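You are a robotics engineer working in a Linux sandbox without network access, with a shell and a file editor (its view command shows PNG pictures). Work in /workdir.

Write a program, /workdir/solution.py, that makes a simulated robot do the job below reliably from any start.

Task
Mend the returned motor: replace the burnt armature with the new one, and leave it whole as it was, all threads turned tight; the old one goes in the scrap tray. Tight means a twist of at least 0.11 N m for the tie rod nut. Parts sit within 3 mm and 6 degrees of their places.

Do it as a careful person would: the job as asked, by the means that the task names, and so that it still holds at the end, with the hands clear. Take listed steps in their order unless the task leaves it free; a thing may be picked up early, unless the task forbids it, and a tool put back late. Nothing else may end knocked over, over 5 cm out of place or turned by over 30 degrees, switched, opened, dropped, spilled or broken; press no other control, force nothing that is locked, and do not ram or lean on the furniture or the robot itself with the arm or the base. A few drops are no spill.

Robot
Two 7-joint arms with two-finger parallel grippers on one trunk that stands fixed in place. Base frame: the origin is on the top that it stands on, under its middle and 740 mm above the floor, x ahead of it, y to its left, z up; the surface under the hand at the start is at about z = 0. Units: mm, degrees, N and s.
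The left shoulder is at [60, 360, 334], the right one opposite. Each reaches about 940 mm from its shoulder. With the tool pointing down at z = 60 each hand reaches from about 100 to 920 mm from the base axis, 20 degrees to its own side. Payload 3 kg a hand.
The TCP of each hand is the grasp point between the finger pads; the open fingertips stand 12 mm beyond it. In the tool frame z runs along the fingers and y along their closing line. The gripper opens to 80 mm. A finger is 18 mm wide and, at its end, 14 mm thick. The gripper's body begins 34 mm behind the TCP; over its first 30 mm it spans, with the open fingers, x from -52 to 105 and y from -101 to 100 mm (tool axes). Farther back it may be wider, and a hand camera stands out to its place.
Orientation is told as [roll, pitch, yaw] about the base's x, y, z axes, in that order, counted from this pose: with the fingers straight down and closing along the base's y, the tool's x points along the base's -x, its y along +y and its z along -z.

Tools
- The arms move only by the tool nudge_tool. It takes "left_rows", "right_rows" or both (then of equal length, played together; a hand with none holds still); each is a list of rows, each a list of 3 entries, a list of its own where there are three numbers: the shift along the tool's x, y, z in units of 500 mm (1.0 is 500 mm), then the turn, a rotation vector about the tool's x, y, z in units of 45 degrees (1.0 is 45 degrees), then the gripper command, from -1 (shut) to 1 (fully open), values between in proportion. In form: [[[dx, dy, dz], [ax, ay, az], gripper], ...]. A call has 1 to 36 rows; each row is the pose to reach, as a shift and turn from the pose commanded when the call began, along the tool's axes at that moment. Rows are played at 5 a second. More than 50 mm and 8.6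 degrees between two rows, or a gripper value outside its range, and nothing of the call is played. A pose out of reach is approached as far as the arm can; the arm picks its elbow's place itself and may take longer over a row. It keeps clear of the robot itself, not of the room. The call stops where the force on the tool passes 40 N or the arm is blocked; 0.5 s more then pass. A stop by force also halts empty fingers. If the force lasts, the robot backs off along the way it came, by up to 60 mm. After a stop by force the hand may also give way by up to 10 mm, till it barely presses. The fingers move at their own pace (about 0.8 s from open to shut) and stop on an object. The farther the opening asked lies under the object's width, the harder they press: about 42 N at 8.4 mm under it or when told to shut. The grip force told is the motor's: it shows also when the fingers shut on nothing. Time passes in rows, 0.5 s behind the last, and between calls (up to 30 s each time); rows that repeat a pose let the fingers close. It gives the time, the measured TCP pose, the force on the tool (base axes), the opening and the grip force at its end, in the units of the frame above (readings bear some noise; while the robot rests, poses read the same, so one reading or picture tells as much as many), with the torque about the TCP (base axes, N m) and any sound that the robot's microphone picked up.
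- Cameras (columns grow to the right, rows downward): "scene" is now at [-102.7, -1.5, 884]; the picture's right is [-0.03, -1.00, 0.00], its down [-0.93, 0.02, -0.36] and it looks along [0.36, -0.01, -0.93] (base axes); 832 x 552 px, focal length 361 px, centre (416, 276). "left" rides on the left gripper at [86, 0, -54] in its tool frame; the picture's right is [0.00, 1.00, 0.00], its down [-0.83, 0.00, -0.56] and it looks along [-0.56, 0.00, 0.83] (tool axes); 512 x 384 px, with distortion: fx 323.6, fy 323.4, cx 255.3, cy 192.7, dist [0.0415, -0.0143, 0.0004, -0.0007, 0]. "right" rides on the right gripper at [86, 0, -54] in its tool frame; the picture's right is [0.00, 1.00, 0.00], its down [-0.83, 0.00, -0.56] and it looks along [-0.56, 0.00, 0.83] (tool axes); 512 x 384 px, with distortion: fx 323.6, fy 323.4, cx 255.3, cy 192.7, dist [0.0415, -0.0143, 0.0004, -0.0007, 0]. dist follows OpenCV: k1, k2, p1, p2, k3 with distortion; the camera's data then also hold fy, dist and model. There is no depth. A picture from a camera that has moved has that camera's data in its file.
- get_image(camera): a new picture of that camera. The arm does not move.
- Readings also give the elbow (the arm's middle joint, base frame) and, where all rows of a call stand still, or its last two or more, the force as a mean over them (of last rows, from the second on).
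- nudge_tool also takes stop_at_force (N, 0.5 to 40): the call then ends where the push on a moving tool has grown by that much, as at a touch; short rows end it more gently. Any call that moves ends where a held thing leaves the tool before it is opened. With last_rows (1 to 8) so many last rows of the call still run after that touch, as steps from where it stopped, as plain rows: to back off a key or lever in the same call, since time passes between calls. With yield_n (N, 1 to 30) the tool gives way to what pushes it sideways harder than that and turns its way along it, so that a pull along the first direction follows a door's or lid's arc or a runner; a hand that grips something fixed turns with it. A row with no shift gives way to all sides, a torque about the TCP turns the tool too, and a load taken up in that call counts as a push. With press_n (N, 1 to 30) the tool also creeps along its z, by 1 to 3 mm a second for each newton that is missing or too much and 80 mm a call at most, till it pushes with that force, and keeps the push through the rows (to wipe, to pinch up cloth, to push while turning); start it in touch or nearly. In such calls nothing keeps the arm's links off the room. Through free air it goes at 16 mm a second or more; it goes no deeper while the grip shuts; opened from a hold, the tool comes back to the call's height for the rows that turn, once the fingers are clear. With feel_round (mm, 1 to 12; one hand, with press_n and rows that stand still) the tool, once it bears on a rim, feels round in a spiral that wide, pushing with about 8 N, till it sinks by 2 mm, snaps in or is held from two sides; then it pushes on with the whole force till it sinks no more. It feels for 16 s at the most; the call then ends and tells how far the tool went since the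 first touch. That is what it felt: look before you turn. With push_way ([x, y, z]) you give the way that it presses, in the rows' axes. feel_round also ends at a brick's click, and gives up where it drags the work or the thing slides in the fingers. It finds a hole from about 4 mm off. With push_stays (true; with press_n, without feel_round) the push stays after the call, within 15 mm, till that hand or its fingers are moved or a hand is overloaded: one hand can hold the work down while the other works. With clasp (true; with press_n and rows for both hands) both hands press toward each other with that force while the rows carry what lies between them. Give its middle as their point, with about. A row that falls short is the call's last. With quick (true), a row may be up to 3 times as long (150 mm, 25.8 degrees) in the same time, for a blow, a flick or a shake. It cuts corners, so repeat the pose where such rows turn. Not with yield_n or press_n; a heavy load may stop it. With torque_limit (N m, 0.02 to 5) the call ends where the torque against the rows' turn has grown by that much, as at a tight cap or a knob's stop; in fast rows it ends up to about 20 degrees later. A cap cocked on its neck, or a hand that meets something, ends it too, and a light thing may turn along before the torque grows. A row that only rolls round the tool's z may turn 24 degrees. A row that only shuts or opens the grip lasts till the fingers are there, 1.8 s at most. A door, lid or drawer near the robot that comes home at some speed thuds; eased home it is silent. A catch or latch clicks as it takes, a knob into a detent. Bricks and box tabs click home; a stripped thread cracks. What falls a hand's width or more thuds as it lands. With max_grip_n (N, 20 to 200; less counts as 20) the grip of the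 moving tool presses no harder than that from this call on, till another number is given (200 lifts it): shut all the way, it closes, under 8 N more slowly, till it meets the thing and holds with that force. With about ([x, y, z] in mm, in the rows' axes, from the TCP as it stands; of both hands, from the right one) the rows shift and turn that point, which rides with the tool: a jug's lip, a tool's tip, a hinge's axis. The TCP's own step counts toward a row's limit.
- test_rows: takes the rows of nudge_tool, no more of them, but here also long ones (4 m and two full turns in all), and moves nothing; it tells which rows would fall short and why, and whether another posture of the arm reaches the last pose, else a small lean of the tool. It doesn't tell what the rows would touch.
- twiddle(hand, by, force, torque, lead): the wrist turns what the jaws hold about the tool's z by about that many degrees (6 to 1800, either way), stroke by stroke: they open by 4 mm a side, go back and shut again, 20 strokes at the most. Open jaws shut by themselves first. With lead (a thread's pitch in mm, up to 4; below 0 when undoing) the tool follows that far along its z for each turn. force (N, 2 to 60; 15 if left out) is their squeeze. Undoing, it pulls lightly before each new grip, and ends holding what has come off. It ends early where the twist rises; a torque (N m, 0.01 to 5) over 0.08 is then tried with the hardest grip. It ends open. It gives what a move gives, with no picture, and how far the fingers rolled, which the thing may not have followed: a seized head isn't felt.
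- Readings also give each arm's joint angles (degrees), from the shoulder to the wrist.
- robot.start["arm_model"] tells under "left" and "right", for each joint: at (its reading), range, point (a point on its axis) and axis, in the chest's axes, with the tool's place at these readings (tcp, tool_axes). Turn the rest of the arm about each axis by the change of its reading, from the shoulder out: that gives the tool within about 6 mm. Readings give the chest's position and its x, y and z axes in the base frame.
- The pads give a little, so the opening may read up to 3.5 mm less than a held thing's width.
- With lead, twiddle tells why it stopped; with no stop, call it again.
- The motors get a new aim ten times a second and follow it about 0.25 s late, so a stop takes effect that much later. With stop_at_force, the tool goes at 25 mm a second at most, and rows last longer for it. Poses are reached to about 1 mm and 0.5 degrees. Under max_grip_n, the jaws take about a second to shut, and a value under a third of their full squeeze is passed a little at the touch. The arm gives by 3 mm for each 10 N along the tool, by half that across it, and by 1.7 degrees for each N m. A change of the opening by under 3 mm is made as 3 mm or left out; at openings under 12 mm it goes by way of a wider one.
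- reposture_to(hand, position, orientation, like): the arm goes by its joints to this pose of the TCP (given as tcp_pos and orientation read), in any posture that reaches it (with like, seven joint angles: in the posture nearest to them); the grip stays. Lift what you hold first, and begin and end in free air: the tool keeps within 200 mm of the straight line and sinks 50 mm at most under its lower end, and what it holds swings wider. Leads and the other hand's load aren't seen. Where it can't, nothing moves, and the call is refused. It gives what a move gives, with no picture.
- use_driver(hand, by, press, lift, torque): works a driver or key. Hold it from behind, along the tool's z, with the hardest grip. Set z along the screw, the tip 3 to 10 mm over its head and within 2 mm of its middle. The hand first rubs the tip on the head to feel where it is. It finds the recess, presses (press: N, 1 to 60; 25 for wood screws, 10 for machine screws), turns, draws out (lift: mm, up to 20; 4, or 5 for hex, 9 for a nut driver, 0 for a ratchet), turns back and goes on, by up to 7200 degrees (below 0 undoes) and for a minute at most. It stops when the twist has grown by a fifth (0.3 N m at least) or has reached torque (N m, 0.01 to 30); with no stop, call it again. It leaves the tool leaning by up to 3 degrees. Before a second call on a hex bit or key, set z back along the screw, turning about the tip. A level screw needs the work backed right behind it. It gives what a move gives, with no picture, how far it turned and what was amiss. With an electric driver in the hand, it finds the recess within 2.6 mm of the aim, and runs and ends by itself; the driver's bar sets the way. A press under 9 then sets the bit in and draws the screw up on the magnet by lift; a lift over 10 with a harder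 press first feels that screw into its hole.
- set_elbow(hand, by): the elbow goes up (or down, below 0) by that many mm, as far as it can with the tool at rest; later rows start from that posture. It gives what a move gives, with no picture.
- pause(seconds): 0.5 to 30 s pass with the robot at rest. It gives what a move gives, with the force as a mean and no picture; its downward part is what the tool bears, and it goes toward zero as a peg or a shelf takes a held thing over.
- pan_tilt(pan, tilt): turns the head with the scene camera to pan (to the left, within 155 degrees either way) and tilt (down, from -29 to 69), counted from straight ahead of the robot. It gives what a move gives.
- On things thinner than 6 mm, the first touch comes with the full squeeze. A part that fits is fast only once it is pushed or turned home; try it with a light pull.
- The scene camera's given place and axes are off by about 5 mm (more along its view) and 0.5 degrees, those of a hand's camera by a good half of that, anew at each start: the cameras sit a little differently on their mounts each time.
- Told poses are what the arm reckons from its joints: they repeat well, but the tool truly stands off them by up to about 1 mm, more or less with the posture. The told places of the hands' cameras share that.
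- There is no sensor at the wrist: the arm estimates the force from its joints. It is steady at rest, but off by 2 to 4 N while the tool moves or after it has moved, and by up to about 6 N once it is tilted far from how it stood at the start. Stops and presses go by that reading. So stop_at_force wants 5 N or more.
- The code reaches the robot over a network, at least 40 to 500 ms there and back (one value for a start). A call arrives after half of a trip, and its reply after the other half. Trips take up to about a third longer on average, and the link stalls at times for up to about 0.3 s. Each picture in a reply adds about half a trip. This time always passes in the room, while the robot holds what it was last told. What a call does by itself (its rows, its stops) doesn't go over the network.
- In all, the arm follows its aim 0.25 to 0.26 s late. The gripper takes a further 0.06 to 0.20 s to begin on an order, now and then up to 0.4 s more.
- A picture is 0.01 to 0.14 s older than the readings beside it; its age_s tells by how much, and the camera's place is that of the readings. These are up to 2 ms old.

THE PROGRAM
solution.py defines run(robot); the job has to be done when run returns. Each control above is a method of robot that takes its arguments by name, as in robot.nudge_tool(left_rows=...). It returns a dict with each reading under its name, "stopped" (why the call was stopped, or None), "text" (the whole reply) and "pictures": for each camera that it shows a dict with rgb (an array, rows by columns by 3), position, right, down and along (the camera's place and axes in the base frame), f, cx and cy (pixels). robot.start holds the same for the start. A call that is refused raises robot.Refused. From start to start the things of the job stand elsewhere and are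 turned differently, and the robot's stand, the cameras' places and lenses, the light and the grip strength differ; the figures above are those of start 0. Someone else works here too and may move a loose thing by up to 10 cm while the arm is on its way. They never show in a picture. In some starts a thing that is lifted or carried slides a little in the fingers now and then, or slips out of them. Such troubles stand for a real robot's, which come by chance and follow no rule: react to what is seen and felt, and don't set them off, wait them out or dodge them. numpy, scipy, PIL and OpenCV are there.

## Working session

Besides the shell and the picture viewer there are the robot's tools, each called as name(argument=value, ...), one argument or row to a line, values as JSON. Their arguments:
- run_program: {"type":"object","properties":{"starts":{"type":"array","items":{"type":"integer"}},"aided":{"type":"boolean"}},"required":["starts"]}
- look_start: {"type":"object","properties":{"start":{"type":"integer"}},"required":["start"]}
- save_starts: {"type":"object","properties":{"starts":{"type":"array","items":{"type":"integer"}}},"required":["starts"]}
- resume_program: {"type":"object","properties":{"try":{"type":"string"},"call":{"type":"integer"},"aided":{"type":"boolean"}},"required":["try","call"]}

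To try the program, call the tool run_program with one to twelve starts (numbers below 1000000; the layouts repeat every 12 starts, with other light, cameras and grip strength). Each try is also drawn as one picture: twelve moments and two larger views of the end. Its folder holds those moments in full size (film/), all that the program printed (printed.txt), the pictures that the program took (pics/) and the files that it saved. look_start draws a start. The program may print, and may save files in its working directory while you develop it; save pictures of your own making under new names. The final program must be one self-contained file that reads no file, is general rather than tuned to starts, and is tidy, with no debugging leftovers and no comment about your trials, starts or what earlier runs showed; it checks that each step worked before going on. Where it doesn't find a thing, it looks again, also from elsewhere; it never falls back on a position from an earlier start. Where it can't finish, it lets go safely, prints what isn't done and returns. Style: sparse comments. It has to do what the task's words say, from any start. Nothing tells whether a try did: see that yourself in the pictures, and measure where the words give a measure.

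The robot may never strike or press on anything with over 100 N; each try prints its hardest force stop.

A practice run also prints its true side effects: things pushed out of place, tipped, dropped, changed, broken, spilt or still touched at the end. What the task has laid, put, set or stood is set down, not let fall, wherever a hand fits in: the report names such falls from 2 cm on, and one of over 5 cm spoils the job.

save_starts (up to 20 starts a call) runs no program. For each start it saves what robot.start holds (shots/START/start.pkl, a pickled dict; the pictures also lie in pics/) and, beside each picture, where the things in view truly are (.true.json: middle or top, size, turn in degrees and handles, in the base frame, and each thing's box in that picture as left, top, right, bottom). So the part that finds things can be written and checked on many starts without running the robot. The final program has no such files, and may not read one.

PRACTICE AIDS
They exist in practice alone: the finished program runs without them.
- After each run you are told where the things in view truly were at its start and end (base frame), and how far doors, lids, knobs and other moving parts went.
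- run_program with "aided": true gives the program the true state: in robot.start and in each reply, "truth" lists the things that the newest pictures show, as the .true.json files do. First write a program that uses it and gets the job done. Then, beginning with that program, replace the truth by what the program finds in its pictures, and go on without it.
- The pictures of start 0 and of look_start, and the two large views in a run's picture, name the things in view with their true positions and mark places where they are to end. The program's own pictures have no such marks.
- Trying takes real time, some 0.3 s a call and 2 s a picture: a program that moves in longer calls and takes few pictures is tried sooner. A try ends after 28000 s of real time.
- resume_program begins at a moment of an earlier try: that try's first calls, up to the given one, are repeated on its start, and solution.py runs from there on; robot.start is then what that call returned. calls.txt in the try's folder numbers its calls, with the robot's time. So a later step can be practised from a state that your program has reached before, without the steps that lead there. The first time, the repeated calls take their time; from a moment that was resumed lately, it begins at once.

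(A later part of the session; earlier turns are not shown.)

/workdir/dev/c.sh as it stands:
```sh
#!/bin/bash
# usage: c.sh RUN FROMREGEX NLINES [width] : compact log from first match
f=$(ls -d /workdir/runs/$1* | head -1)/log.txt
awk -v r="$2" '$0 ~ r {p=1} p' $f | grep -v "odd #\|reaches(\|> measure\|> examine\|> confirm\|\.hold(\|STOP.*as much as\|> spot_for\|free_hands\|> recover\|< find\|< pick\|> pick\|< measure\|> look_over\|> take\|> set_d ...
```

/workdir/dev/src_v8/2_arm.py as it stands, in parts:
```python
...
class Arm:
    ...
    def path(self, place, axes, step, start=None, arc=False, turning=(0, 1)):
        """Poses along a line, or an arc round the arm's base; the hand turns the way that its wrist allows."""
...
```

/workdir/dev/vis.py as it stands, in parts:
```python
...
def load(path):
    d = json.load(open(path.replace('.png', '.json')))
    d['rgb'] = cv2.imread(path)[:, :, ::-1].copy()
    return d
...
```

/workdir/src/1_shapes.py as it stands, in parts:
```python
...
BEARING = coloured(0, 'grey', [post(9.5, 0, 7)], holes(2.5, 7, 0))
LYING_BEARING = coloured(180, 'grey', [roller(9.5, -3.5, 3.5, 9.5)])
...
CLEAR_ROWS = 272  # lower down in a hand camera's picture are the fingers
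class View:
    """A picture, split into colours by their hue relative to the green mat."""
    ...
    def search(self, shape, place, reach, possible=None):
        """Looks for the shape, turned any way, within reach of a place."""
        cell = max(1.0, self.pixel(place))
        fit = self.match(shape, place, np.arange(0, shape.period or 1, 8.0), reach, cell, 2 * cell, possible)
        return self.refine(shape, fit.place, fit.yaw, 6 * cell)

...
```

```bash
cd /workdir; grep -n "####\|STOP\|!!" runs/055_start187/log.txt | grep -v "as much as" | cut -c1-200 | head -60; dev/c.sh 055 "STEP" 70
```

```text
230:        STOP #639 nudge_tool stopped in row 14 (left hand): the force on the tool passed its limit at 64 N (the readings are from after the stop); the commanded pose is now the me
231:     !! look_over(L bearing Fit(0.48 [316.79 245.95   0.  ] 0.0)) the left hand was stopped: stopped in row 14 (left hand): the force on the tool passed its limit at 64 N (the readings are from af
232:    !! examine(L bearing Fit(0.48 [316.79 245.95   0.  ] 0.0)) the left hand was stopped: stopped in row 14 (left hand): the force on the tool passed its limit at 64 N (the readings are from after
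233:   !! find(bearing None False) the left hand was stopped: stopped in row 14 (left hand): the force on the tool passed its limit at 64 N (the readings are from after the stop); the commanded pose i
234:  !! recover() the left hand was stopped: stopped in row 14 (left hand): the force on the tool passed its limit at 64 N (the readings are from after the stop); the commanded pose is now the measur
235: #### TROUBLE the left hand was stopped: stopped in row 14 (left hand): the force on the tool passed its limit at 64 N (the readings are from after the stop); the commanded pose is now the measure
349:     !! take(L bearing Grasp([-4.89 -1.04 15.75] [ 19.  31. 192.  27.   0.  29.]) 6) the hand met something beside the bearing 
350:    !! pick(L bearing [720]) the hand met something beside the bearing 
351:   !! fetch(bearing) the hand met something beside the bearing 
352:  !! fit(bearing) the hand met something beside the bearing 
353: #### TROUBLE the hand met something beside the bearing
396:     !! L.close_on(19 7 6.00) the left hand closed to 0 mm on a thing of 19 mm | #751 t1518 p[298.1 128.9  13.6] ypr[12.   0.1  0. ] e[-0.27 -0.18  0.1 ] F[ 0.7 -1.3  1.2] T0.21 gap 0.0/26 j[ 41  
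397:     !! take(L bearing Grasp([ 0.   0.  13.5] [19. 35. 12.  0.  0.  0.]) 6) the left hand closed to 0 mm on a thing of 19 mm 
398:    !! pick(L bearing [720]) the left hand closed to 0 mm on a thing of 19 mm 
399:   !! fetch(bearing) the left hand closed to 0 mm on a thing of 19 mm 
400:  !! fit(bearing) the left hand closed to 0 mm on a thing of 19 mm 
401: #### TROUBLE the left hand closed to 0 mm on a thing of 19 mm
633:    !! find(bearing) the bearing is not in sight 
634:   !! fetch(bearing) the bearing is not in sight 
635:  !! fit(bearing) the bearing is not in sight 
636: #### TROUBLE the bearing is not in sight
849:        STOP #1063 nudge_tool stopped in row 16 (left hand): the force on the tool passed its limit at 45 N (the readings are from after the stop); the commanded pose is now the me
850:     !! take(L bearing Grasp([ 0.   0.  13.5] [ 19.  35. 288.   0.   0.   0.]) 6) the left hand was stopped: stopped in row 16 (left hand): the force on the tool passed its limit at 45 N (the read
851:    !! pick(L bearing [720]) the left hand was stopped: stopped in row 16 (left hand): the force on the tool passed its limit at 45 N (the readings are from after the stop); the commanded pose is 
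852:   !! fetch(bearing) the left hand was stopped: stopped in row 16 (left hand): the force on the tool passed its limit at 45 N (the readings are from after the stop); the commanded pose is now the 
853:  !! fit(bearing) the left hand was stopped: stopped in row 16 (left hand): the force on the tool passed its limit at 45 N (the readings are from after the stop); the commanded pose is now the mea
854: #### TROUBLE the left hand was stopped: stopped in row 16 (left hand): the force on the tool passed its limit at 45 N (the readings are from after the stop); the commanded pose is now the measure
 ==== STEP 13 lost after call 479 t 1065.4
 edge_out(L) 
 edge_out(R) 
 > clear_ring(bearing)
 L.feel([210.59 69.57 102.1 ]) -> False | #484 t1075 p[210.9 69.7 102. ] ypr[-89.1 0. -0.1] gap 47.7/0 j[89 -29 -9 -20]
 L.feel([211.16 30.57 102.1 ]) -> False | #491 t1089 p[211.2 30.5 101.5] ypr[-89.2 0. -0.1] gap 48.5/0 j[92 -27 0 -23]
 > park(L)
 edge_out(L) 
 < spot_for -> Fit(11.01 [184. -114. 0.] 180) {'bearing': 'unclear'}
 edge_out(L) 
 L.feel([184. -114. 13.]) -> False | #499 t1106 p[184. -114.3 13.6] ypr[-179.7 0.1 0.1] gap 18.9/33 j[98 -18 31 -127]
 L.release(35) | #500 t1108 p[184.1 -114. 12.3] ypr[-179.7 0.1 0.1] gap 34.8/0 j[98 -17 31 -127]
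 > find(bearing None False)
 edge_out(L) 
 L.look() -> | #505 t1118 p[211.7 -163. 74.9] ypr[-59.8 25. 0.2] gap 34.8/0 j[114 -47 38 -12]
 truth motor housing [210, 50, 76] yaw -89 tilt 0
 truth new armature [210, 50, 64] yaw -142 tilt 0
 truth brush ring [211, 49, 82] yaw -89 tilt 0
 truth rear bearing [178, -115, 9] yaw -106 tilt 90
 truth end shield [461, 365, 14] yaw -60 tilt 0
 truth tie rod nut [304, -30, 7] yaw -66 tilt 0
 truth tie rod nut [329, -126, 7] yaw -64 tilt 0
 truth scrap tray [321, 361, 4] yaw -87 tilt None
 truth returned motor leaflet [463, 83, 133] yaw -70 tilt 0
 search(BEARING [184. -114. 0.] 110 ) -> Fit(0.34 [175.04 -113.19 0. ] 0) 
 < look_over -> (None None) {'bearing': 'unclear'}
 edge_out(L) 
 edge_out(L) 
 L.reposture([270. -60. 330.]) | #510 t1124 p[270.3 -59.9 330.3] ypr[-108.4 0.2 0.2] gap 34.8/0 j[62 1 0 -44]
 L.look() -> | #513 t1128 p[226.2 -150.8 244.8] ypr[-39.9 25.2 -0.4] gap 34.8/0 j[61 6 10 24]
 truth brass spacer [211, 50, 98] yaw -74 tilt 0
 search(BEARING [184. -114. 0.] 200 ) -> Fit(0.33 [61.66 -270.33 0. ] 0) 
 edge_out(L) 
 L.look() -> | #514 t1128 p[226.2 -150.8 244.8] ypr[-39.9 25.2 -0.4] gap 34.8/0 j[61 6 10 24]
 search(BEARING [61.66 -270.33 0. ] 110 ) -> Fit(0.34 [61.31 -270.05 0. ] 0) 
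 < look_over -> (None None) {'bearing': 'unclear'}
 search(BEARING [184. -114. 0.] 200 ) -> Fit(0.32 [176.29 -113.75 0. ] 0) 
 edge_out(L) 
 L.look() -> | #517 t1131 p[203.5 -162.6 75.5] ypr[-59.8 24.9 -0.3] gap 34.8/0 j[65 7 1 12]
 search(BEARING [176.29 -113.75 0. ] 110 ) -> Fit(0.33 [174.7 -113.24 0. ] 0) 
 < look_over -> (None None) {'bearing': 'unclear'}
 edge_out(L) 
 L.look() -> | #521 t1135 p[190.4 -108.2 251.6] ypr[-140.2 10.3 0. ] gap 34.8/0 j[61 15 -10 -56]
 search(BEARING [184. -114. 0.] 200 ) -> Fit(0.33 [180.83 -119.67 0. ] 0) 
 edge_out(L) 
 L.look() -> | #524 t1139 p[208.4 -168.1 74.7] ypr[-60.1 25. 0.2] gap 34.8/0 j[64 8 0 12]
 search(BEARING [180.83 -119.67 0. ] 110 ) -> Fit(0.33 [174.46 -113.41 0. ] 0) 
 < look_over -> (None None) {'bearing': 'unclear'}
 search(BEARING [184. -114. 0.] 200 ) -> Fit(0.02 [251.72 -97.1 0. ] 0) 
 edge_out(L) 
 L.reposture([10. 920. 400.]) | #528 t1150 p[9.8 920.5 399.6] ypr[50.2 0.3 0. ] gap 34.8/0 j[-86 -8 0 -44]
 search(BEARING [230. -250. 0.] 370 ) -> Fit(0.69 [266.27 -464.63 0. ] 0) 
 edge_out(R) 
 R.reposture([400. -460. 380.]) | #531 t1154 p[399.6 -459.3 379.8] ypr[28.5 -0.1 -0.1] gap 52.2/0 j[-17 0 0 -45]
 R.look() -> | #534 t1158 p[308.3 -501. 75.2] ypr[-40.1 25.2 -0.1] gap 52.2/0 j[-33 2 5 4]
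 truth burnt armature [323, 360, 19] yaw -37 tilt 90
 search(BEARING [266.27 -464.63 0. ] 110 ) -> Fit(0.01 [226.43 -554.73 0. ] 0) 
 < look_over -> (None None) {'bearing': 'unclear'}
 search(BEARING [230. -250. 0.] 370 ) -> Fit(0.64 [296.95 -468.21 0. ] 0) 
 edge_out(R) 
 R.look() -> | #537 t1160 p[353.3 -468.6 74.8] ypr[0. 25.3 -0.1] gap 52.2/0 j[-25 8 -12 -6]
 search(BEARING [296.95 -468.21 0. ] 110 ) -> Fit(0.00 [316.79 -540.82 0. ] 0) 
 < look_over -> (None None) {'bearing': 'unclear'}
 search(BEARING [230. 250. 0.] 370 ) -> Fit(0.65 [269.61 477.14 0. ] 0) 
 R.reposture([10. -920. 400.]) | #542 t1168 p[10.8 -920.1 399.7] ypr[-50. -0.2 -0.1] gap 52.2/0 j[-84 -10 0 -45]
 edge_out(L) 
 L.reposture([400. 460. 380.]) | #543 t1171 p[400.2 459.5 380.4] ypr[-28.7 0. 0.2] gap 34.8/0 j[-17 1 0 -45]
 L.reposture([270. -60. 330.]) | #544 t1174 p[269.4 -60.3 330.1] ypr[-108.5 -0.1 0.1] gap 34.8/0 j[61 1 0 -45]
 L.look() -> | #547 t1181 p[296.9 526.6 75.3] ypr[60. 25.1 0.2] gap 34.8/0 j[6 -42 19 5]
 truth burnt armature [323, 361, 19] yaw -37 tilt 90
```

View /workdir/runs/055_start187/film.png

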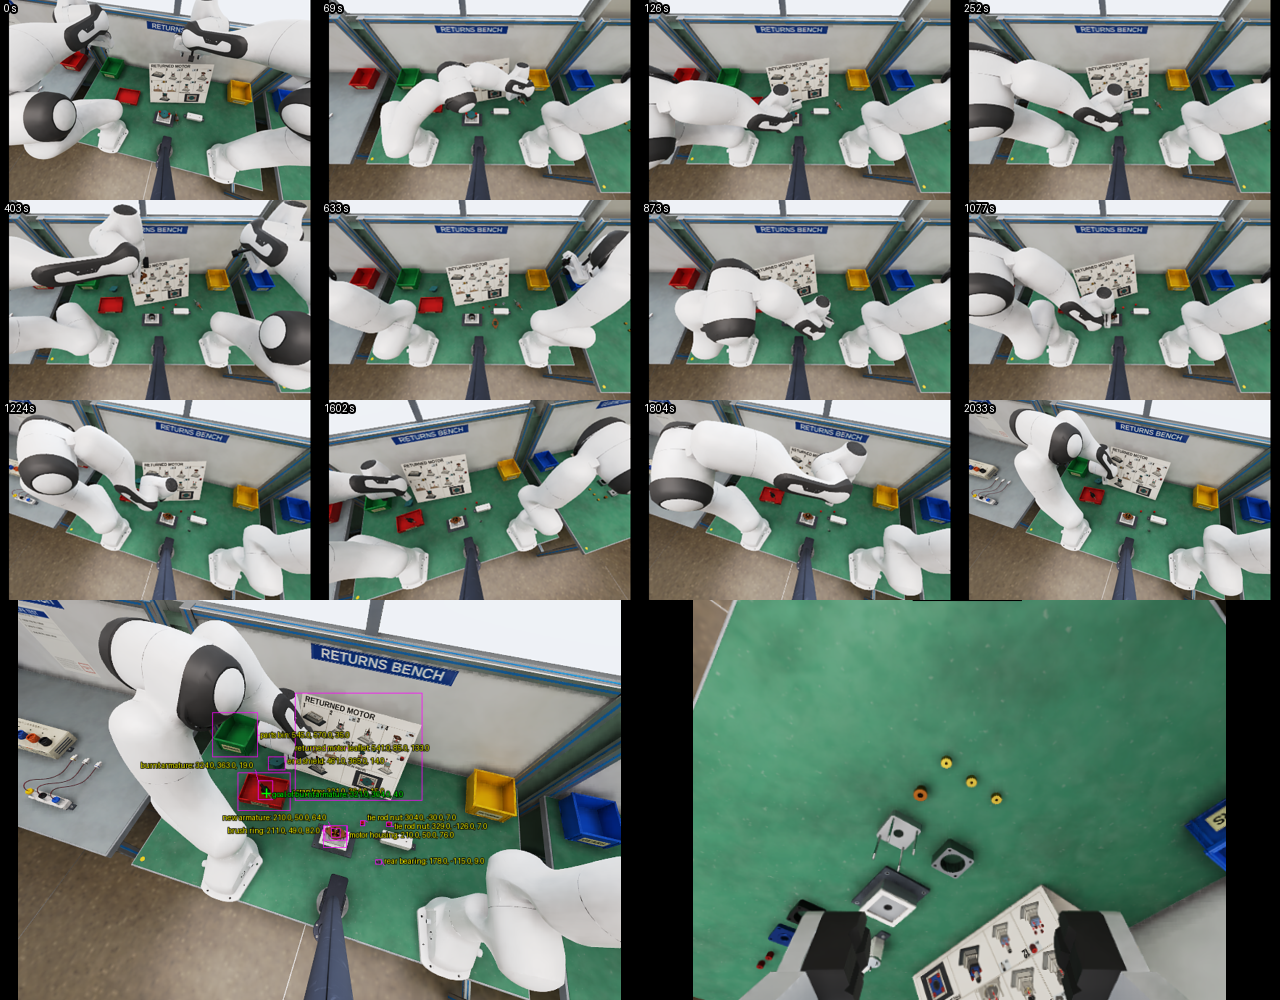

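```bash
cd /workdir && grep -n "leaflet\|==== STEP" runs/053_start187/log.txt | cut -c1-120 | head -40; for r in runs/0{35,41,43,47,53}*; do echo $r $(grep "truth returned" $r/log.txt | sed 's/.*leaflet//; s/tilt.*//' | tr '\n' ';' | cut -c1-150); done | awk -F';' 'NF>2'
```

```text
1: ==== STEP 0 find the things after call 0 t 0.0
19:        truth returned motor leaflet [457.0, -4.0, 133.0] yaw -78.0 tilt 0
31: ==== STEP 1 lay the new armature ready after call 21 t 31.1
82: ==== STEP 2 take off the first nut after call 54 t 85.1
133: ==== STEP 3 take off the second nut after call 108 t 202.5
184: ==== STEP 4 take off the shield after call 162 t 318.0
206: ==== STEP 5 take out the old armature after call 184 t 365.7
225: ==== STEP 6 take off the bearing after call 206 t 421.3
234: ==== STEP 7 take off the spacer after call 220 t 460.9
258: ==== STEP 8 take off the ring after call 251 t 535.8
282: ==== STEP 9 scrap the old armature after call 282 t 614.0
309:         truth returned motor leaflet [463.0, 83.0, 133.0] yaw -70.0 tilt 0
313: ==== STEP 10 fit the armature after call 309 t 681.9
380: ==== STEP 11 fit the ring after call 385 t 852.6
435: ==== STEP 12 fit the spacer after call 443 t 961.6
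479: ==== STEP 13 fit the bearing after call 479 t 1023.1
536: ==== STEP 13 fit the bearing after call 515 t 1076.1
571: ==== STEP 13 fit the bearing after call 535 t 1111.1
608: ==== STEP 13 fit the bearing after call 557 t 1155.3
645: ==== STEP 13 fit the bearing after call 579 t 1199.7
682: ==== STEP 13 fit the bearing after call 601 t 1243.5
719: ==== STEP 13 fit the bearing after call 623 t 1286.1
756: ==== STEP 13 fit the bearing after call 645 t 1328.7
793: ==== STEP 13 fit the bearing after call 667 t 1372.9
830: ==== STEP 13 fit the bearing after call 689 t 1416.7
runs/047_start175 [457.0, -4.0, 133.0] yaw -78.0 ; [457.0, -5.0, 133.0] yaw -78.0 ; [464.0, -16.0, 133.0] yaw -79.0 ; [468.0, -24.0, 133.0] yaw -81.0 ;
runs/053_start187 [457.0, -4.0, 133.0] yaw -78.0 ; [463.0, 83.0, 133.0] yaw -70.0 ;
```

```bash
cd /workdir && ls runs/055_start187/pics | head -20; python dev/pic.py 055 "search.BEARING .184. -114. 0.. 110" 1 2>&1 | tail -3; cat dev/pic.py
```

```text
1002_left.json
1002_left.png
1005_left.json
1005_left.png
1008_left.json
1008_left.png
1011_left.json
1011_left.png
1014_left.json
1014_left.png
1018_left.json
1018_left.png
1025_left.json
1025_left.png
1028_left.json
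1028_left.png
1031_left.json
1031_left.png
1034_left.json
1034_left.png
  File "/workdir/dev/pic.py", line 10, in <module>
    n = next(i for i, l in enumerate(open(run + '/log.txt'), 1) if re.search(sys.argv[2], l))
StopIteration
import re, glob, sys
def looks(run):
    """yields (line number, picture file) for each hand-camera look in the log"""
    pics = {c: iter(sorted(glob.glob(run + '/pics/*_%s.png' % n), key=lambda f: int(f.split('/')[-1].split('_')[0]))[1:]) for c, n in (('L', 'left'), ('R', 'right'))}
    for i, l in enumerate(open(run + '/log.txt'), 1):
        m = re.search(r'([LR])\.look\(\)', l)
        if m: yield i, next(pics[m[1]], None)
if __name__ == '__main__':   # pic.py RUN REGEX [count] : pictures from the look before the first match on
    run = glob.glob('/workdir/runs/%s*' % sys.argv[1])[0]
    n = next(i for i, l in enumerate(open(run + '/log.txt'), 1) if re.search(sys.argv[2], l))
    L = list(looks(run)); k = max(j for j, (i, f) in enumerate(L) if i <= n)
    print(' '.join(f for i, f in L[k:k + int((sys.argv + [1])[3])]))
```

```bash
cd /workdir && ls runs/053_start187 runs/053_start187/film; cat runs/053_start187/printed.txt | head; sed -n 282,312p runs/053_start187/log.txt | cut -c1-190; grep -c . runs/053_start187/calls.txt; grep -l "leaflet" -r runs/053_start187/pics | head -3; cat dev/sheet.py
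```

```text
runs/053_start187:
calls.txt
film
film.png
log.txt
pics
printed.txt
solution.py
states.pkl

runs/053_start187/film:
00_0s.png
01_41s.png
02_103s.png
03_151s.png
04_212s.png
05_339s.png
06_478s.png
07_745s.png
08_873s.png
09_1022s.png
10_1262s.png
11_1464s.png
Trouble in "fit the bearing": the bearing slipped out of the left hand
Trouble in "fit the bearing": the right hand has no room at the bearing
Trouble in "fit the bearing": the right hand has no room at the bearing
Trouble in "fit the bearing": the right hand has no room at the bearing
Trouble in "fit the bearing": the right hand has no room at the bearing
Trouble in "fit the bearing": the right hand has no room at the bearing
Trouble in "fit the bearing": the right hand has no room at the bearing
Trouble in "fit the bearing": the right hand has no room at the bearing
Trouble in "fit the bearing": the right hand has no room at the bearing
Trouble in "fit the bearing": the right hand has no room at the bearing
 ==== STEP 9 scrap the old armature after call 282 t 614.0
 > scrap_old()
  > lay_in_tray(R)
   > look_into_tray(R)
    L.reposture([ 10. 920. 400.]) -> None | #286 t627 p[  9.5 920.1 400.1] ypr[49.8  0.2  0. ] e[0. 0. 0.] F[ 2.1 -1.2 -0.3] T-0.07 gap 59.9/0 j[-84 -10   0 -45]
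    R.look() ->  | #292 t650 p[361.7 299.1 240.8] ypr[119.7  -5.1  -0.1] e[-0.01  0.11 -0.03] F[ 0.3 -1.  -0.4] T0.14 gap 29.2/33 j[ 41  30 -16 -46]
          truth motor housing [210.0, 50.0, 76.0] yaw -89.0 tilt 0
          truth brush ring [184.0, -115.0, 6.0] yaw -180.0 tilt 0
          truth end shield [461.0, 365.0, 14.0] yaw -60.0 tilt 0
          truth tie rod nut [304.0, -30.0, 7.0] yaw -66.0 tilt 0
          truth tie rod nut [329.0, -126.0, 7.0] yaw -64.0 tilt 0
          truth burnt armature [364.0, 294.0, 235.0] yaw -62.0 tilt 120
    search(TRAY [324.71 362.94   0.  ] 140) -> Fit(0.79 [321.65 358.69   0.  ] 93.0) 
    search(SCRAP [321.65 358.69   4.  ] 70 <function Job.look_into_tray.<locals>.inside at 0x7f47984d7c40>) -> Fit(0.35 [324.9  361.92   4.  ] 131.6) 
   < look_into_tray -> False 
   reaches(R [321.65 358.69  23.  ] ypr[-127.   14.    0.]) -> True 
   best_grasp(R [30] tray) -> Grasp([ 0.  0. 23.] [ 30.  46. 140.  14.   0.   4.]) 
   > confirm(R tray 20)
    R.look() ->  | #297 t654 p[321.9 359.1 153.4] ypr[-127.4   14.    -0.3] e[0.15 0.3  0.15] F[ 1.  -0.1 -0.6] T0.24 gap 29.2/33 j[  41   39  -46 -137]
          truth burnt armature [326.0, 364.0, 150.0] yaw 48.0 tilt 101
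   > set_down(R Fit(0.79 [321.65 358.69   0.  ] 93.0) Grasp([ 0.  0. 23.] [ 30.  46. 140.  14.   0.   4.]))
    R.feel([321.65 358.69  21.  ]) -> False | #300 t660 p[322.1 359.2  23.4] ypr[-127.3   14.1   -0.2] e[0.45 0.51 2.4 ] F[ 0.3 -1.1  4. ] T0.17 gap 29.2/33 j[  46   32  -51 -134]
    R.release(46) -> None | #301 t662 p[322.  359.2  23.4] ypr[-127.3   14.2   -0.2] e[0.35 0.51 2.4 ] F[ 0.  -0.8  1.1] T0.19 gap 46.2/0 j[  46   32  -51 -134]
  > look_into_tray(R)
   R.reposture([ 400. -460.  380.]) -> None | #306 t675 p[ 400.2 -459.8  379.7] ypr[28.7  0.   0.1] e[0. 0. 0.] F[0.3 0.3 0.1] T0.08 gap 46.2/0 j[-18   1   1 -46]
   R.look() ->  | #309 t682 p[359.7 294.4 239.4] ypr[120.1  -4.8   0. ] e[ 0.08 -0.08 -0.02] F[0.  0.2 1.1] T0.22 gap 46.2/0 j[ 39  33 -18 -45]
         truth burnt armature [323.0, 360.0, 19.0] yaw -37.0 tilt 90
         truth returned motor leaflet [463.0, 83.0, 133.0] yaw -70.0 tilt 0
   search(TRAY [321.65 358.69   0.  ] 140) -> Fit(0.67 [321.21 359.04   0.  ] 92.7) 
   search(SCRAP [321.21 359.04   4.  ] 70 <function Job.look_into_tray.<locals>.inside at 0x7f47984d7c40>) -> Fit(0.70 [320.89 354.71   4.  ] 53.6) 
  < look_into_tray -> True 
714
import sys,glob
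from PIL import Image, ImageDraw
# usage: sheet.py out cols scale rot180(0/1) files...
out,cols,sc,r=sys.argv[1],int(sys.argv[2]),float(sys.argv[3]),int(sys.argv[4])
fs=sys.argv[5:]
ims=[]
for f in fs:
    im=Image.open(f).convert('RGB')
    if r: im=im.rotate(180)
    im=im.resize((int(im.width*sc),int(im.height*sc)),Image.LANCZOS)
    ImageDraw.Draw(im).text((3,3),f.split('/')[-1],fill=(255,255,0))
    ims.append(im)
w=max(i.width for i in ims);h=max(i.height for i in ims)
W=Image.new('RGB',(w*cols,h*((len(ims)+cols-1)//cols)))
for i,im in enumerate(ims): W.paste(im,((i%cols)*w,(i//cols)*h))
W.save(out)
```

```bash
cd /workdir && python dev/sheet.py dev/t.png 3 0.55 0 runs/053_start187/film/0[0-8]*.png; ls runs/053_start187/pics/*.png | wc -l; ls runs/053_start187/pics/*.png | head -40 | xargs -n1 basename | tr '\n' ' '
```

```text
74
000_left.png 000_right.png 000_scene.png 012_scene.png 018_left.png 021_left.png 025_left.png 028_left.png 032_left.png 040_left.png 056_left.png 060_left.png 336_right.png 341_right.png 354_right.png 362_left.png 366_left.png 369_left.png 372_left.png 383_right.png 437_left.png 440_left.png 443_left.png 446_left.png 453_left.png 497_left.png 501_left.png 504_left.png 507_left.png 513_left.png 535_left.png 538_left.png 544_left.png 547_left.png 553_left.png 562_left.png 565_left.png 569_left.png 572_left.png 575_left.png 
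```

View /workdir/dev/t.png

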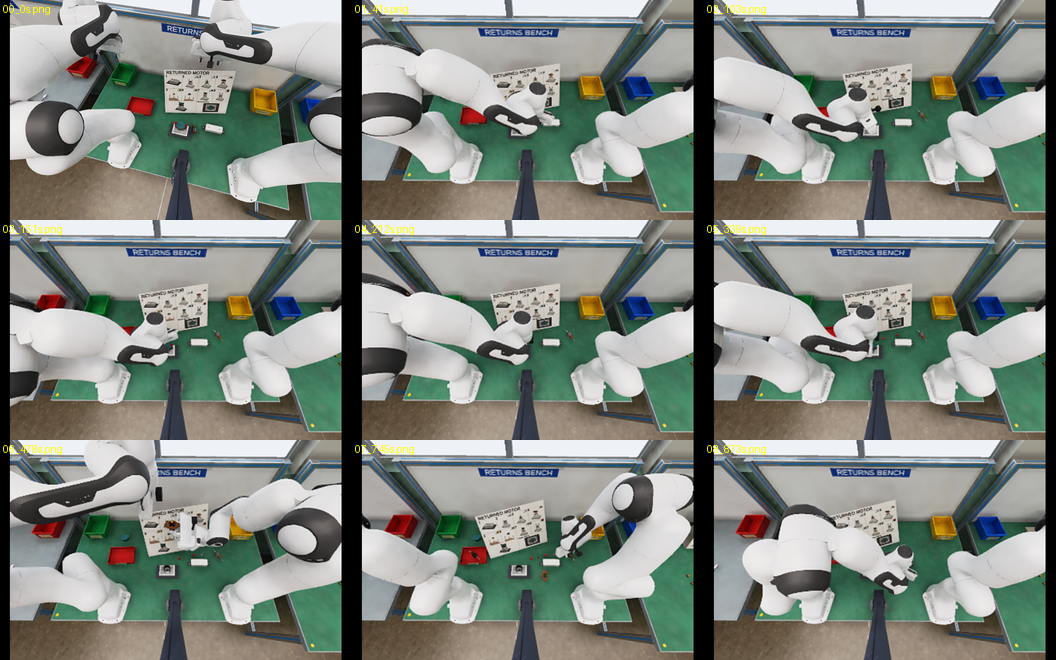

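```bash
cd /workdir && grep -n "leaflet\|==== STEP" runs/047_start175/log.txt | cut -c1-120 | sed -n 1,30p; sed -n 300,310p runs/053_start187/calls.txt; cat dev/off.py; grep -n "leaflet" -B3 -A12 shots/7/pics/000_scene.true.json 2>/dev/null | head -50
```

```text
1: ==== STEP 0 find the things after call 0 t 0.0
19:        truth returned motor leaflet [457.0, -4.0, 133.0] yaw -78.0 tilt 0
31: ==== STEP 1 lay the new armature ready after call 21 t 36.2
60: ==== STEP 1 lay the new armature ready after call 35 t 61.4
121: ==== STEP 2 take off the first nut after call 75 t 120.3
173: ==== STEP 3 take off the second nut after call 129 t 241.8
225: ==== STEP 4 take off the shield after call 183 t 359.0
246: ==== STEP 5 take out the old armature after call 202 t 401.7
265: ==== STEP 6 take off the bearing after call 224 t 456.9
274: ==== STEP 7 take off the spacer after call 238 t 497.4
298: ==== STEP 8 take off the ring after call 269 t 574.3
322: ==== STEP 9 scrap the old armature after call 300 t 654.4
352: ==== STEP 10 fit the armature after call 328 t 732.3
420: ==== STEP 11 fit the ring after call 407 t 912.3
464: ==== STEP 12 fit the spacer after call 447 t 999.6
507: ==== STEP 13 fit the bearing after call 481 t 1063.1
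553: ==== STEP 14 fit the shield after call 523 t 1141.7
572:            truth returned motor leaflet [457.0, -5.0, 133.0] yaw -78.0 tilt 0
596:         truth returned motor leaflet [464.0, -16.0, 133.0] yaw -79.0 tilt 0
615: ==== STEP 14 fit the shield after call 562 t 1206.5
659:            truth returned motor leaflet [468.0, -24.0, 133.0] yaw -81.0 tilt 0
691: ==== STEP 15 fit the first nut after call 635 t 1362.6
768: ==== STEP 16 fit the second nut after call 710 t 1508.1
870: ==== STEP 17 tighten the nuts after call 812 t 1692.4
900: ==== STEP 18 check the motor after call 842 t 1796.8
300 660.4 s nudge_tool
301 661.8 s nudge_tool
302 663.3 s nudge_tool
303 663.6 s test_rows
304 671.4 s nudge_tool
305 673.5 s nudge_tool
306 674.6 s reposture_to
307 674.8 s test_rows
308 681.9 s nudge_tool
309 682.0 s get_image
310 682.4 s test_rows
import json, glob, numpy as np
exec(''.join(open(f).read() for f in sorted(glob.glob('/workdir/src/*.py'))))
np.set_printoptions(suppress=True, precision=1, linewidth=200)
T = json.load(open('/workdir/dev/things.json'))
class FakeArm(Arm):
    def __init__(self, name, side):
        self.name, self.side = name, side
        self.base = np.array([60.0, 360.0 * side, 0.0])
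L, R = FakeArm('left', 1), FakeArm('right', -1)
def layout(k):
    b = Bench()
    b.things.update({n: Fit(1, np.array(p, float), y) for n, (p, y) in T[str(k)].items()})
    b.things['left bin'] = Fit(1, np.array([545., 520, 0]), 0); b.things['right bin'] = Fit(1, np.array([545., -520, 0]), 0)
    return b
1:{"time_s": 0.0, "things": [{"name": "motor housing", "centre": [210.0, 50.0, 76.0], "size": [76.0, 48.0, 92.0], "yaw": -90.0, "tilt": 0, "foot_top_z": [30.0, 122.0], "box": [444, 316, 481, 346]}, {"name": "new armature", "centre": [236.0, -38.0, 15.0], "size": [30.0, 30.0, 100.0], "yaw": -162.0, "tilt": 90, "foot_top_z": [0.0, 30.0], "box": [496, 317, 510, 360]}, {"name": "brush ring", "centre": [210.0, 50.0, 82.0], "size": [74.0, 44.0, 12.0], "yaw": -90.0, "tilt": 0, "foot_top_z": [76.0, 88.0], "box": [449, 313, 483, 334]}, {"name": "end shield", "centre": [210.0, 50.0, 101.0], "size": [74.0, 45.0, 27.0], "yaw": -90.0, "tilt": 0, "foot_top_z": [88.0, 115.0], "box": [450, 307, 483, 332]}, {"name": "tie rod nut", "centre": [210.0, 81.0, 122.0], "size": [15.0, 14.0, 14.0], "yaw": -90.0, "tilt": 0, "foot_top_z": [115.0, 129.0], "box": [450, 305, 458, 314]}, {"name": "tie rod nut", "centre": [210.0, 19.0, 122.0], "size": [15.0, 14.0, 14.0], "yaw": -90.0, "tilt": 0, "foot_top_z": [115.0, 129.0], "box": [478, 317, 487, 326]}, {"name": "scrap tray", "top": [321.0, 361.0, 4.0], "size": [158.0, 108.0], "yaw": -87.0}, {"name": "returned motor leaflet", "centre": [457.0, -4.0, 133.0], "size": [420.0, 193.0, 265.0], "yaw": -78.0, "tilt": 0, "foot_top_z": [0.0, 265.0], "box": [429, 153, 659, 308]}, {"name": "parts bin", "centre": [545.0, 570.0, 35.0], "size": [140.0, 160.0, 70.0], "yaw": -90.0, "tilt": 0, "foot_top_z": [0.0, 70.0], "box": [294, 117, 372, 189]}, {"name": "scrap tray",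 "centre": [321.0, 361.0, 15.0], "size": [170.0, 120.0, 30.0], "yaw": -87.0, "tilt": 0, "foot_top_z": [0.0, 30.0], "box": [326, 214, 405, 279]}]}
```

```bash
cd /workdir; ls runs/055_start187/pics/*.png | xargs -n1 basename | sort -n | tr '\n' ' ' | cut -c1-900; cat dev/fp.py; cat dev/vis.py | head -30
```

```text
586_left.png 594_left.png 595_left.png 598_left.png 603_left.png 606_left.png 612_scene.png 616_right.png 619_right.png 621_scene.png 629_left.png 635_left.png 639_left.png 642_left.png 645_left.png 648_left.png 652_left.png 656_left.png 659_left.png 663_left.png 666_left.png 670_left.png 673_left.png 676_left.png 682_left.png 685_left.png 689_left.png 693_left.png 700_left.png 703_left.png 706_left.png 709_left.png 712_left.png 715_left.png 718_left.png 721_left.png 726_left.png 729_left.png 735_left.png 739_left.png 743_left.png 747_left.png 751_left.png 755_left.png 758_left.png 761_left.png 764_left.png 767_left.png 771_left.png 775_left.png 779_left.png 785_scene.png 790_left.png 793_left.png 796_left.png 799_left.png 814_left.png 817_left.png 820_left.png 823_left.png 826_left.png 829_left.png 842_left.png 845_left.png 848_left.png 851_left.png 854_left.png 858_left.png 861_left.pn
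# false-positive levels of the wide search, per shape, on saved pictures
import sys, re, glob, pickle
sys.path.insert(0, '/workdir/dev')
from vis import load
from off import *
from pic import looks
import bisect
def job_at(state):
    j = Job.__new__(Job); j.bench = Bench({k: Fit(*v) for k, v in state['things'].items()}); j.things = j.bench.things
    j.loose = set(state['rest']['loose']); return j
if __name__ == '__main__':
  out = {}
  for run in sorted(glob.glob('/workdir/runs/' + sys.argv[1])):
    states = {k: pickle.loads(v) for k, v in pickle.load(open(run + '/states.pkl', 'rb')).items()}
    lines = open(run + '/log.txt').read().split('\n')
    if any('!!' in l for l in lines): continue
    steps = [(i + 1, int(l.split()[2])) for i, l in enumerate(lines) if '==== STEP' in l]
    for n, f in looks(run):
        k = [s for i, s in steps if i <= n][-1]
        if k < 10 or k > 16 or not f: continue
        pic = load(f)
        for name in ('bearing', 'spacer', 'first nut', 'ring', 'shield', 'armature', OLD):
            j = job_at(states[k])
            v = j.isolate(View(pic, rows=CLEAR_ROWS), name)
            j.bench.blot(v, [x for x in (name, 'tray') if x in j.things], 0)
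            o, a = v.origin, v.axes[2] - 0.1 * v.axes[1]
            mid = o - a * o[2] / a[2]
            fit = v.search(SHAPES[name], mid, 130, j.bench.vacant)
            out.setdefault(name, []).append((round(fit.score, 2), f[14:], fit.place[:2].round()))
  for name, v in out.items():
    v.sort(key=lambda r: -r[0]); print(name, len(v), [r[0] for r in v[:12]]); [print('    ', r) for r in v[:3]]
import numpy as np, cv2, json
def load(path):
    d = json.load(open(path.replace('.png', '.json')))
    d['rgb'] = cv2.imread(path)[:, :, ::-1].copy()
    return d
def project(pic, P):
    A = np.array([pic['right'], pic['down'], pic['along']], float)
    c = (np.asarray(P, float) - pic['position']) @ A.T
    x, y = c[..., 0] / c[..., 2], c[..., 1] / c[..., 2]
    k1, k2, p1, p2, k3 = pic.get('dist', [0] * 5)
    r2 = x * x + y * y; s = 1 + k1 * r2 + k2 * r2 * r2
    xd = x * s + 2 * p1 * x * y + p2 * (r2 + 2 * x * x); yd = y * s + p1 * (r2 + 2 * y * y) + 2 * p2 * x * y
    return np.stack([pic['f'] * xd + pic['cx'], pic.get('fy', pic['f']) * yd + pic['cy']], -1)
def ortho(pic, o, u, v, ru, rv, res, grid=5):
    U, V = np.meshgrid(np.arange(-ru, ru, res), np.arange(-rv, rv, res))
    P = np.array(o, float) + U[..., None] * np.array(u, float) + V[..., None] * np.array(v, float)
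    m = project(pic, P).astype(np.float32)
    im = cv2.remap(pic['rgb'], m[..., 0], m[..., 1], cv2.INTER_CUBIC)
    im = (255 * (im / 255.) ** 0.7).astype(np.uint8)
    if grid:
        for a in np.arange(-(ru // grid) * grid, ru, grid):
            for b in np.arange(-(rv // grid) * grid, rv, grid):
                cv2.circle(im, (int((a + ru) / res), int((b + rv) / res)), 2 if (a == 0 or b == 0) else 1, (255, 255, 0) if a % 10 == 0 and b % 10 == 0 else (0, 200, 255), -1)
    return im
```

```bash
cd /workdir && python dev/sheet.py dev/t.png 3 0.8 0 runs/055_start187/pics/{586_left,594_left,603_left,612_scene,621_scene,606_left}.png; cat > dev/t1.py <<'E'
import sys; sys.path.insert(0,'dev')
from vis import load
from off import *
for n in (586,594,598,603,606):
    v = View(load('runs/055_start187/pics/%d_left.png'%n), rows=CLEAR_ROWS)
    p = np.array([184.,-114,0])
    print(n, v.search(BEARING,p,40), v.search(LYING_BEARING,p,40))
E
python dev/t1.py
```

```text
586 Fit(score=0.33839789032936096, place=array([ 176.9, -114.9,    0. ]), yaw=np.float64(0.0)) Fit(score=0.6139037013053894, place=array([ 182.8, -114.2,    0. ]), yaw=np.float64(160.61191368103027))
594 Fit(score=0.3241569995880127, place=array([ 178.5, -114.8,    0. ]), yaw=np.float64(0.0)) Fit(score=0.6246169209480286, place=array([ 183.7, -114.8,    0. ]), yaw=np.float64(154.87584924697876))
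598 Fit(score=0.3324487507343292, place=array([ 176.6, -114.8,    0. ]), yaw=np.float64(0.0)) Fit(score=0.5609257221221924, place=array([ 182.1, -114.1,    0. ]), yaw=np.float64(161.94783687591553))
603 Fit(score=0.32888084650039673, place=array([ 179.3, -122. ,    0. ]), yaw=np.float64(0.0)) Fit(score=0.6110393404960632, place=array([ 177.2, -119. ,    0. ]), yaw=np.float64(139.664701461792))
606 Fit(score=0.3295738399028778, place=array([ 176.3, -115.1,    0. ]), yaw=np.float64(0.0)) Fit(score=0.5968319773674011, place=array([ 182.1, -114.5,    0. ]), yaw=np.float64(164.51380729675293))
```

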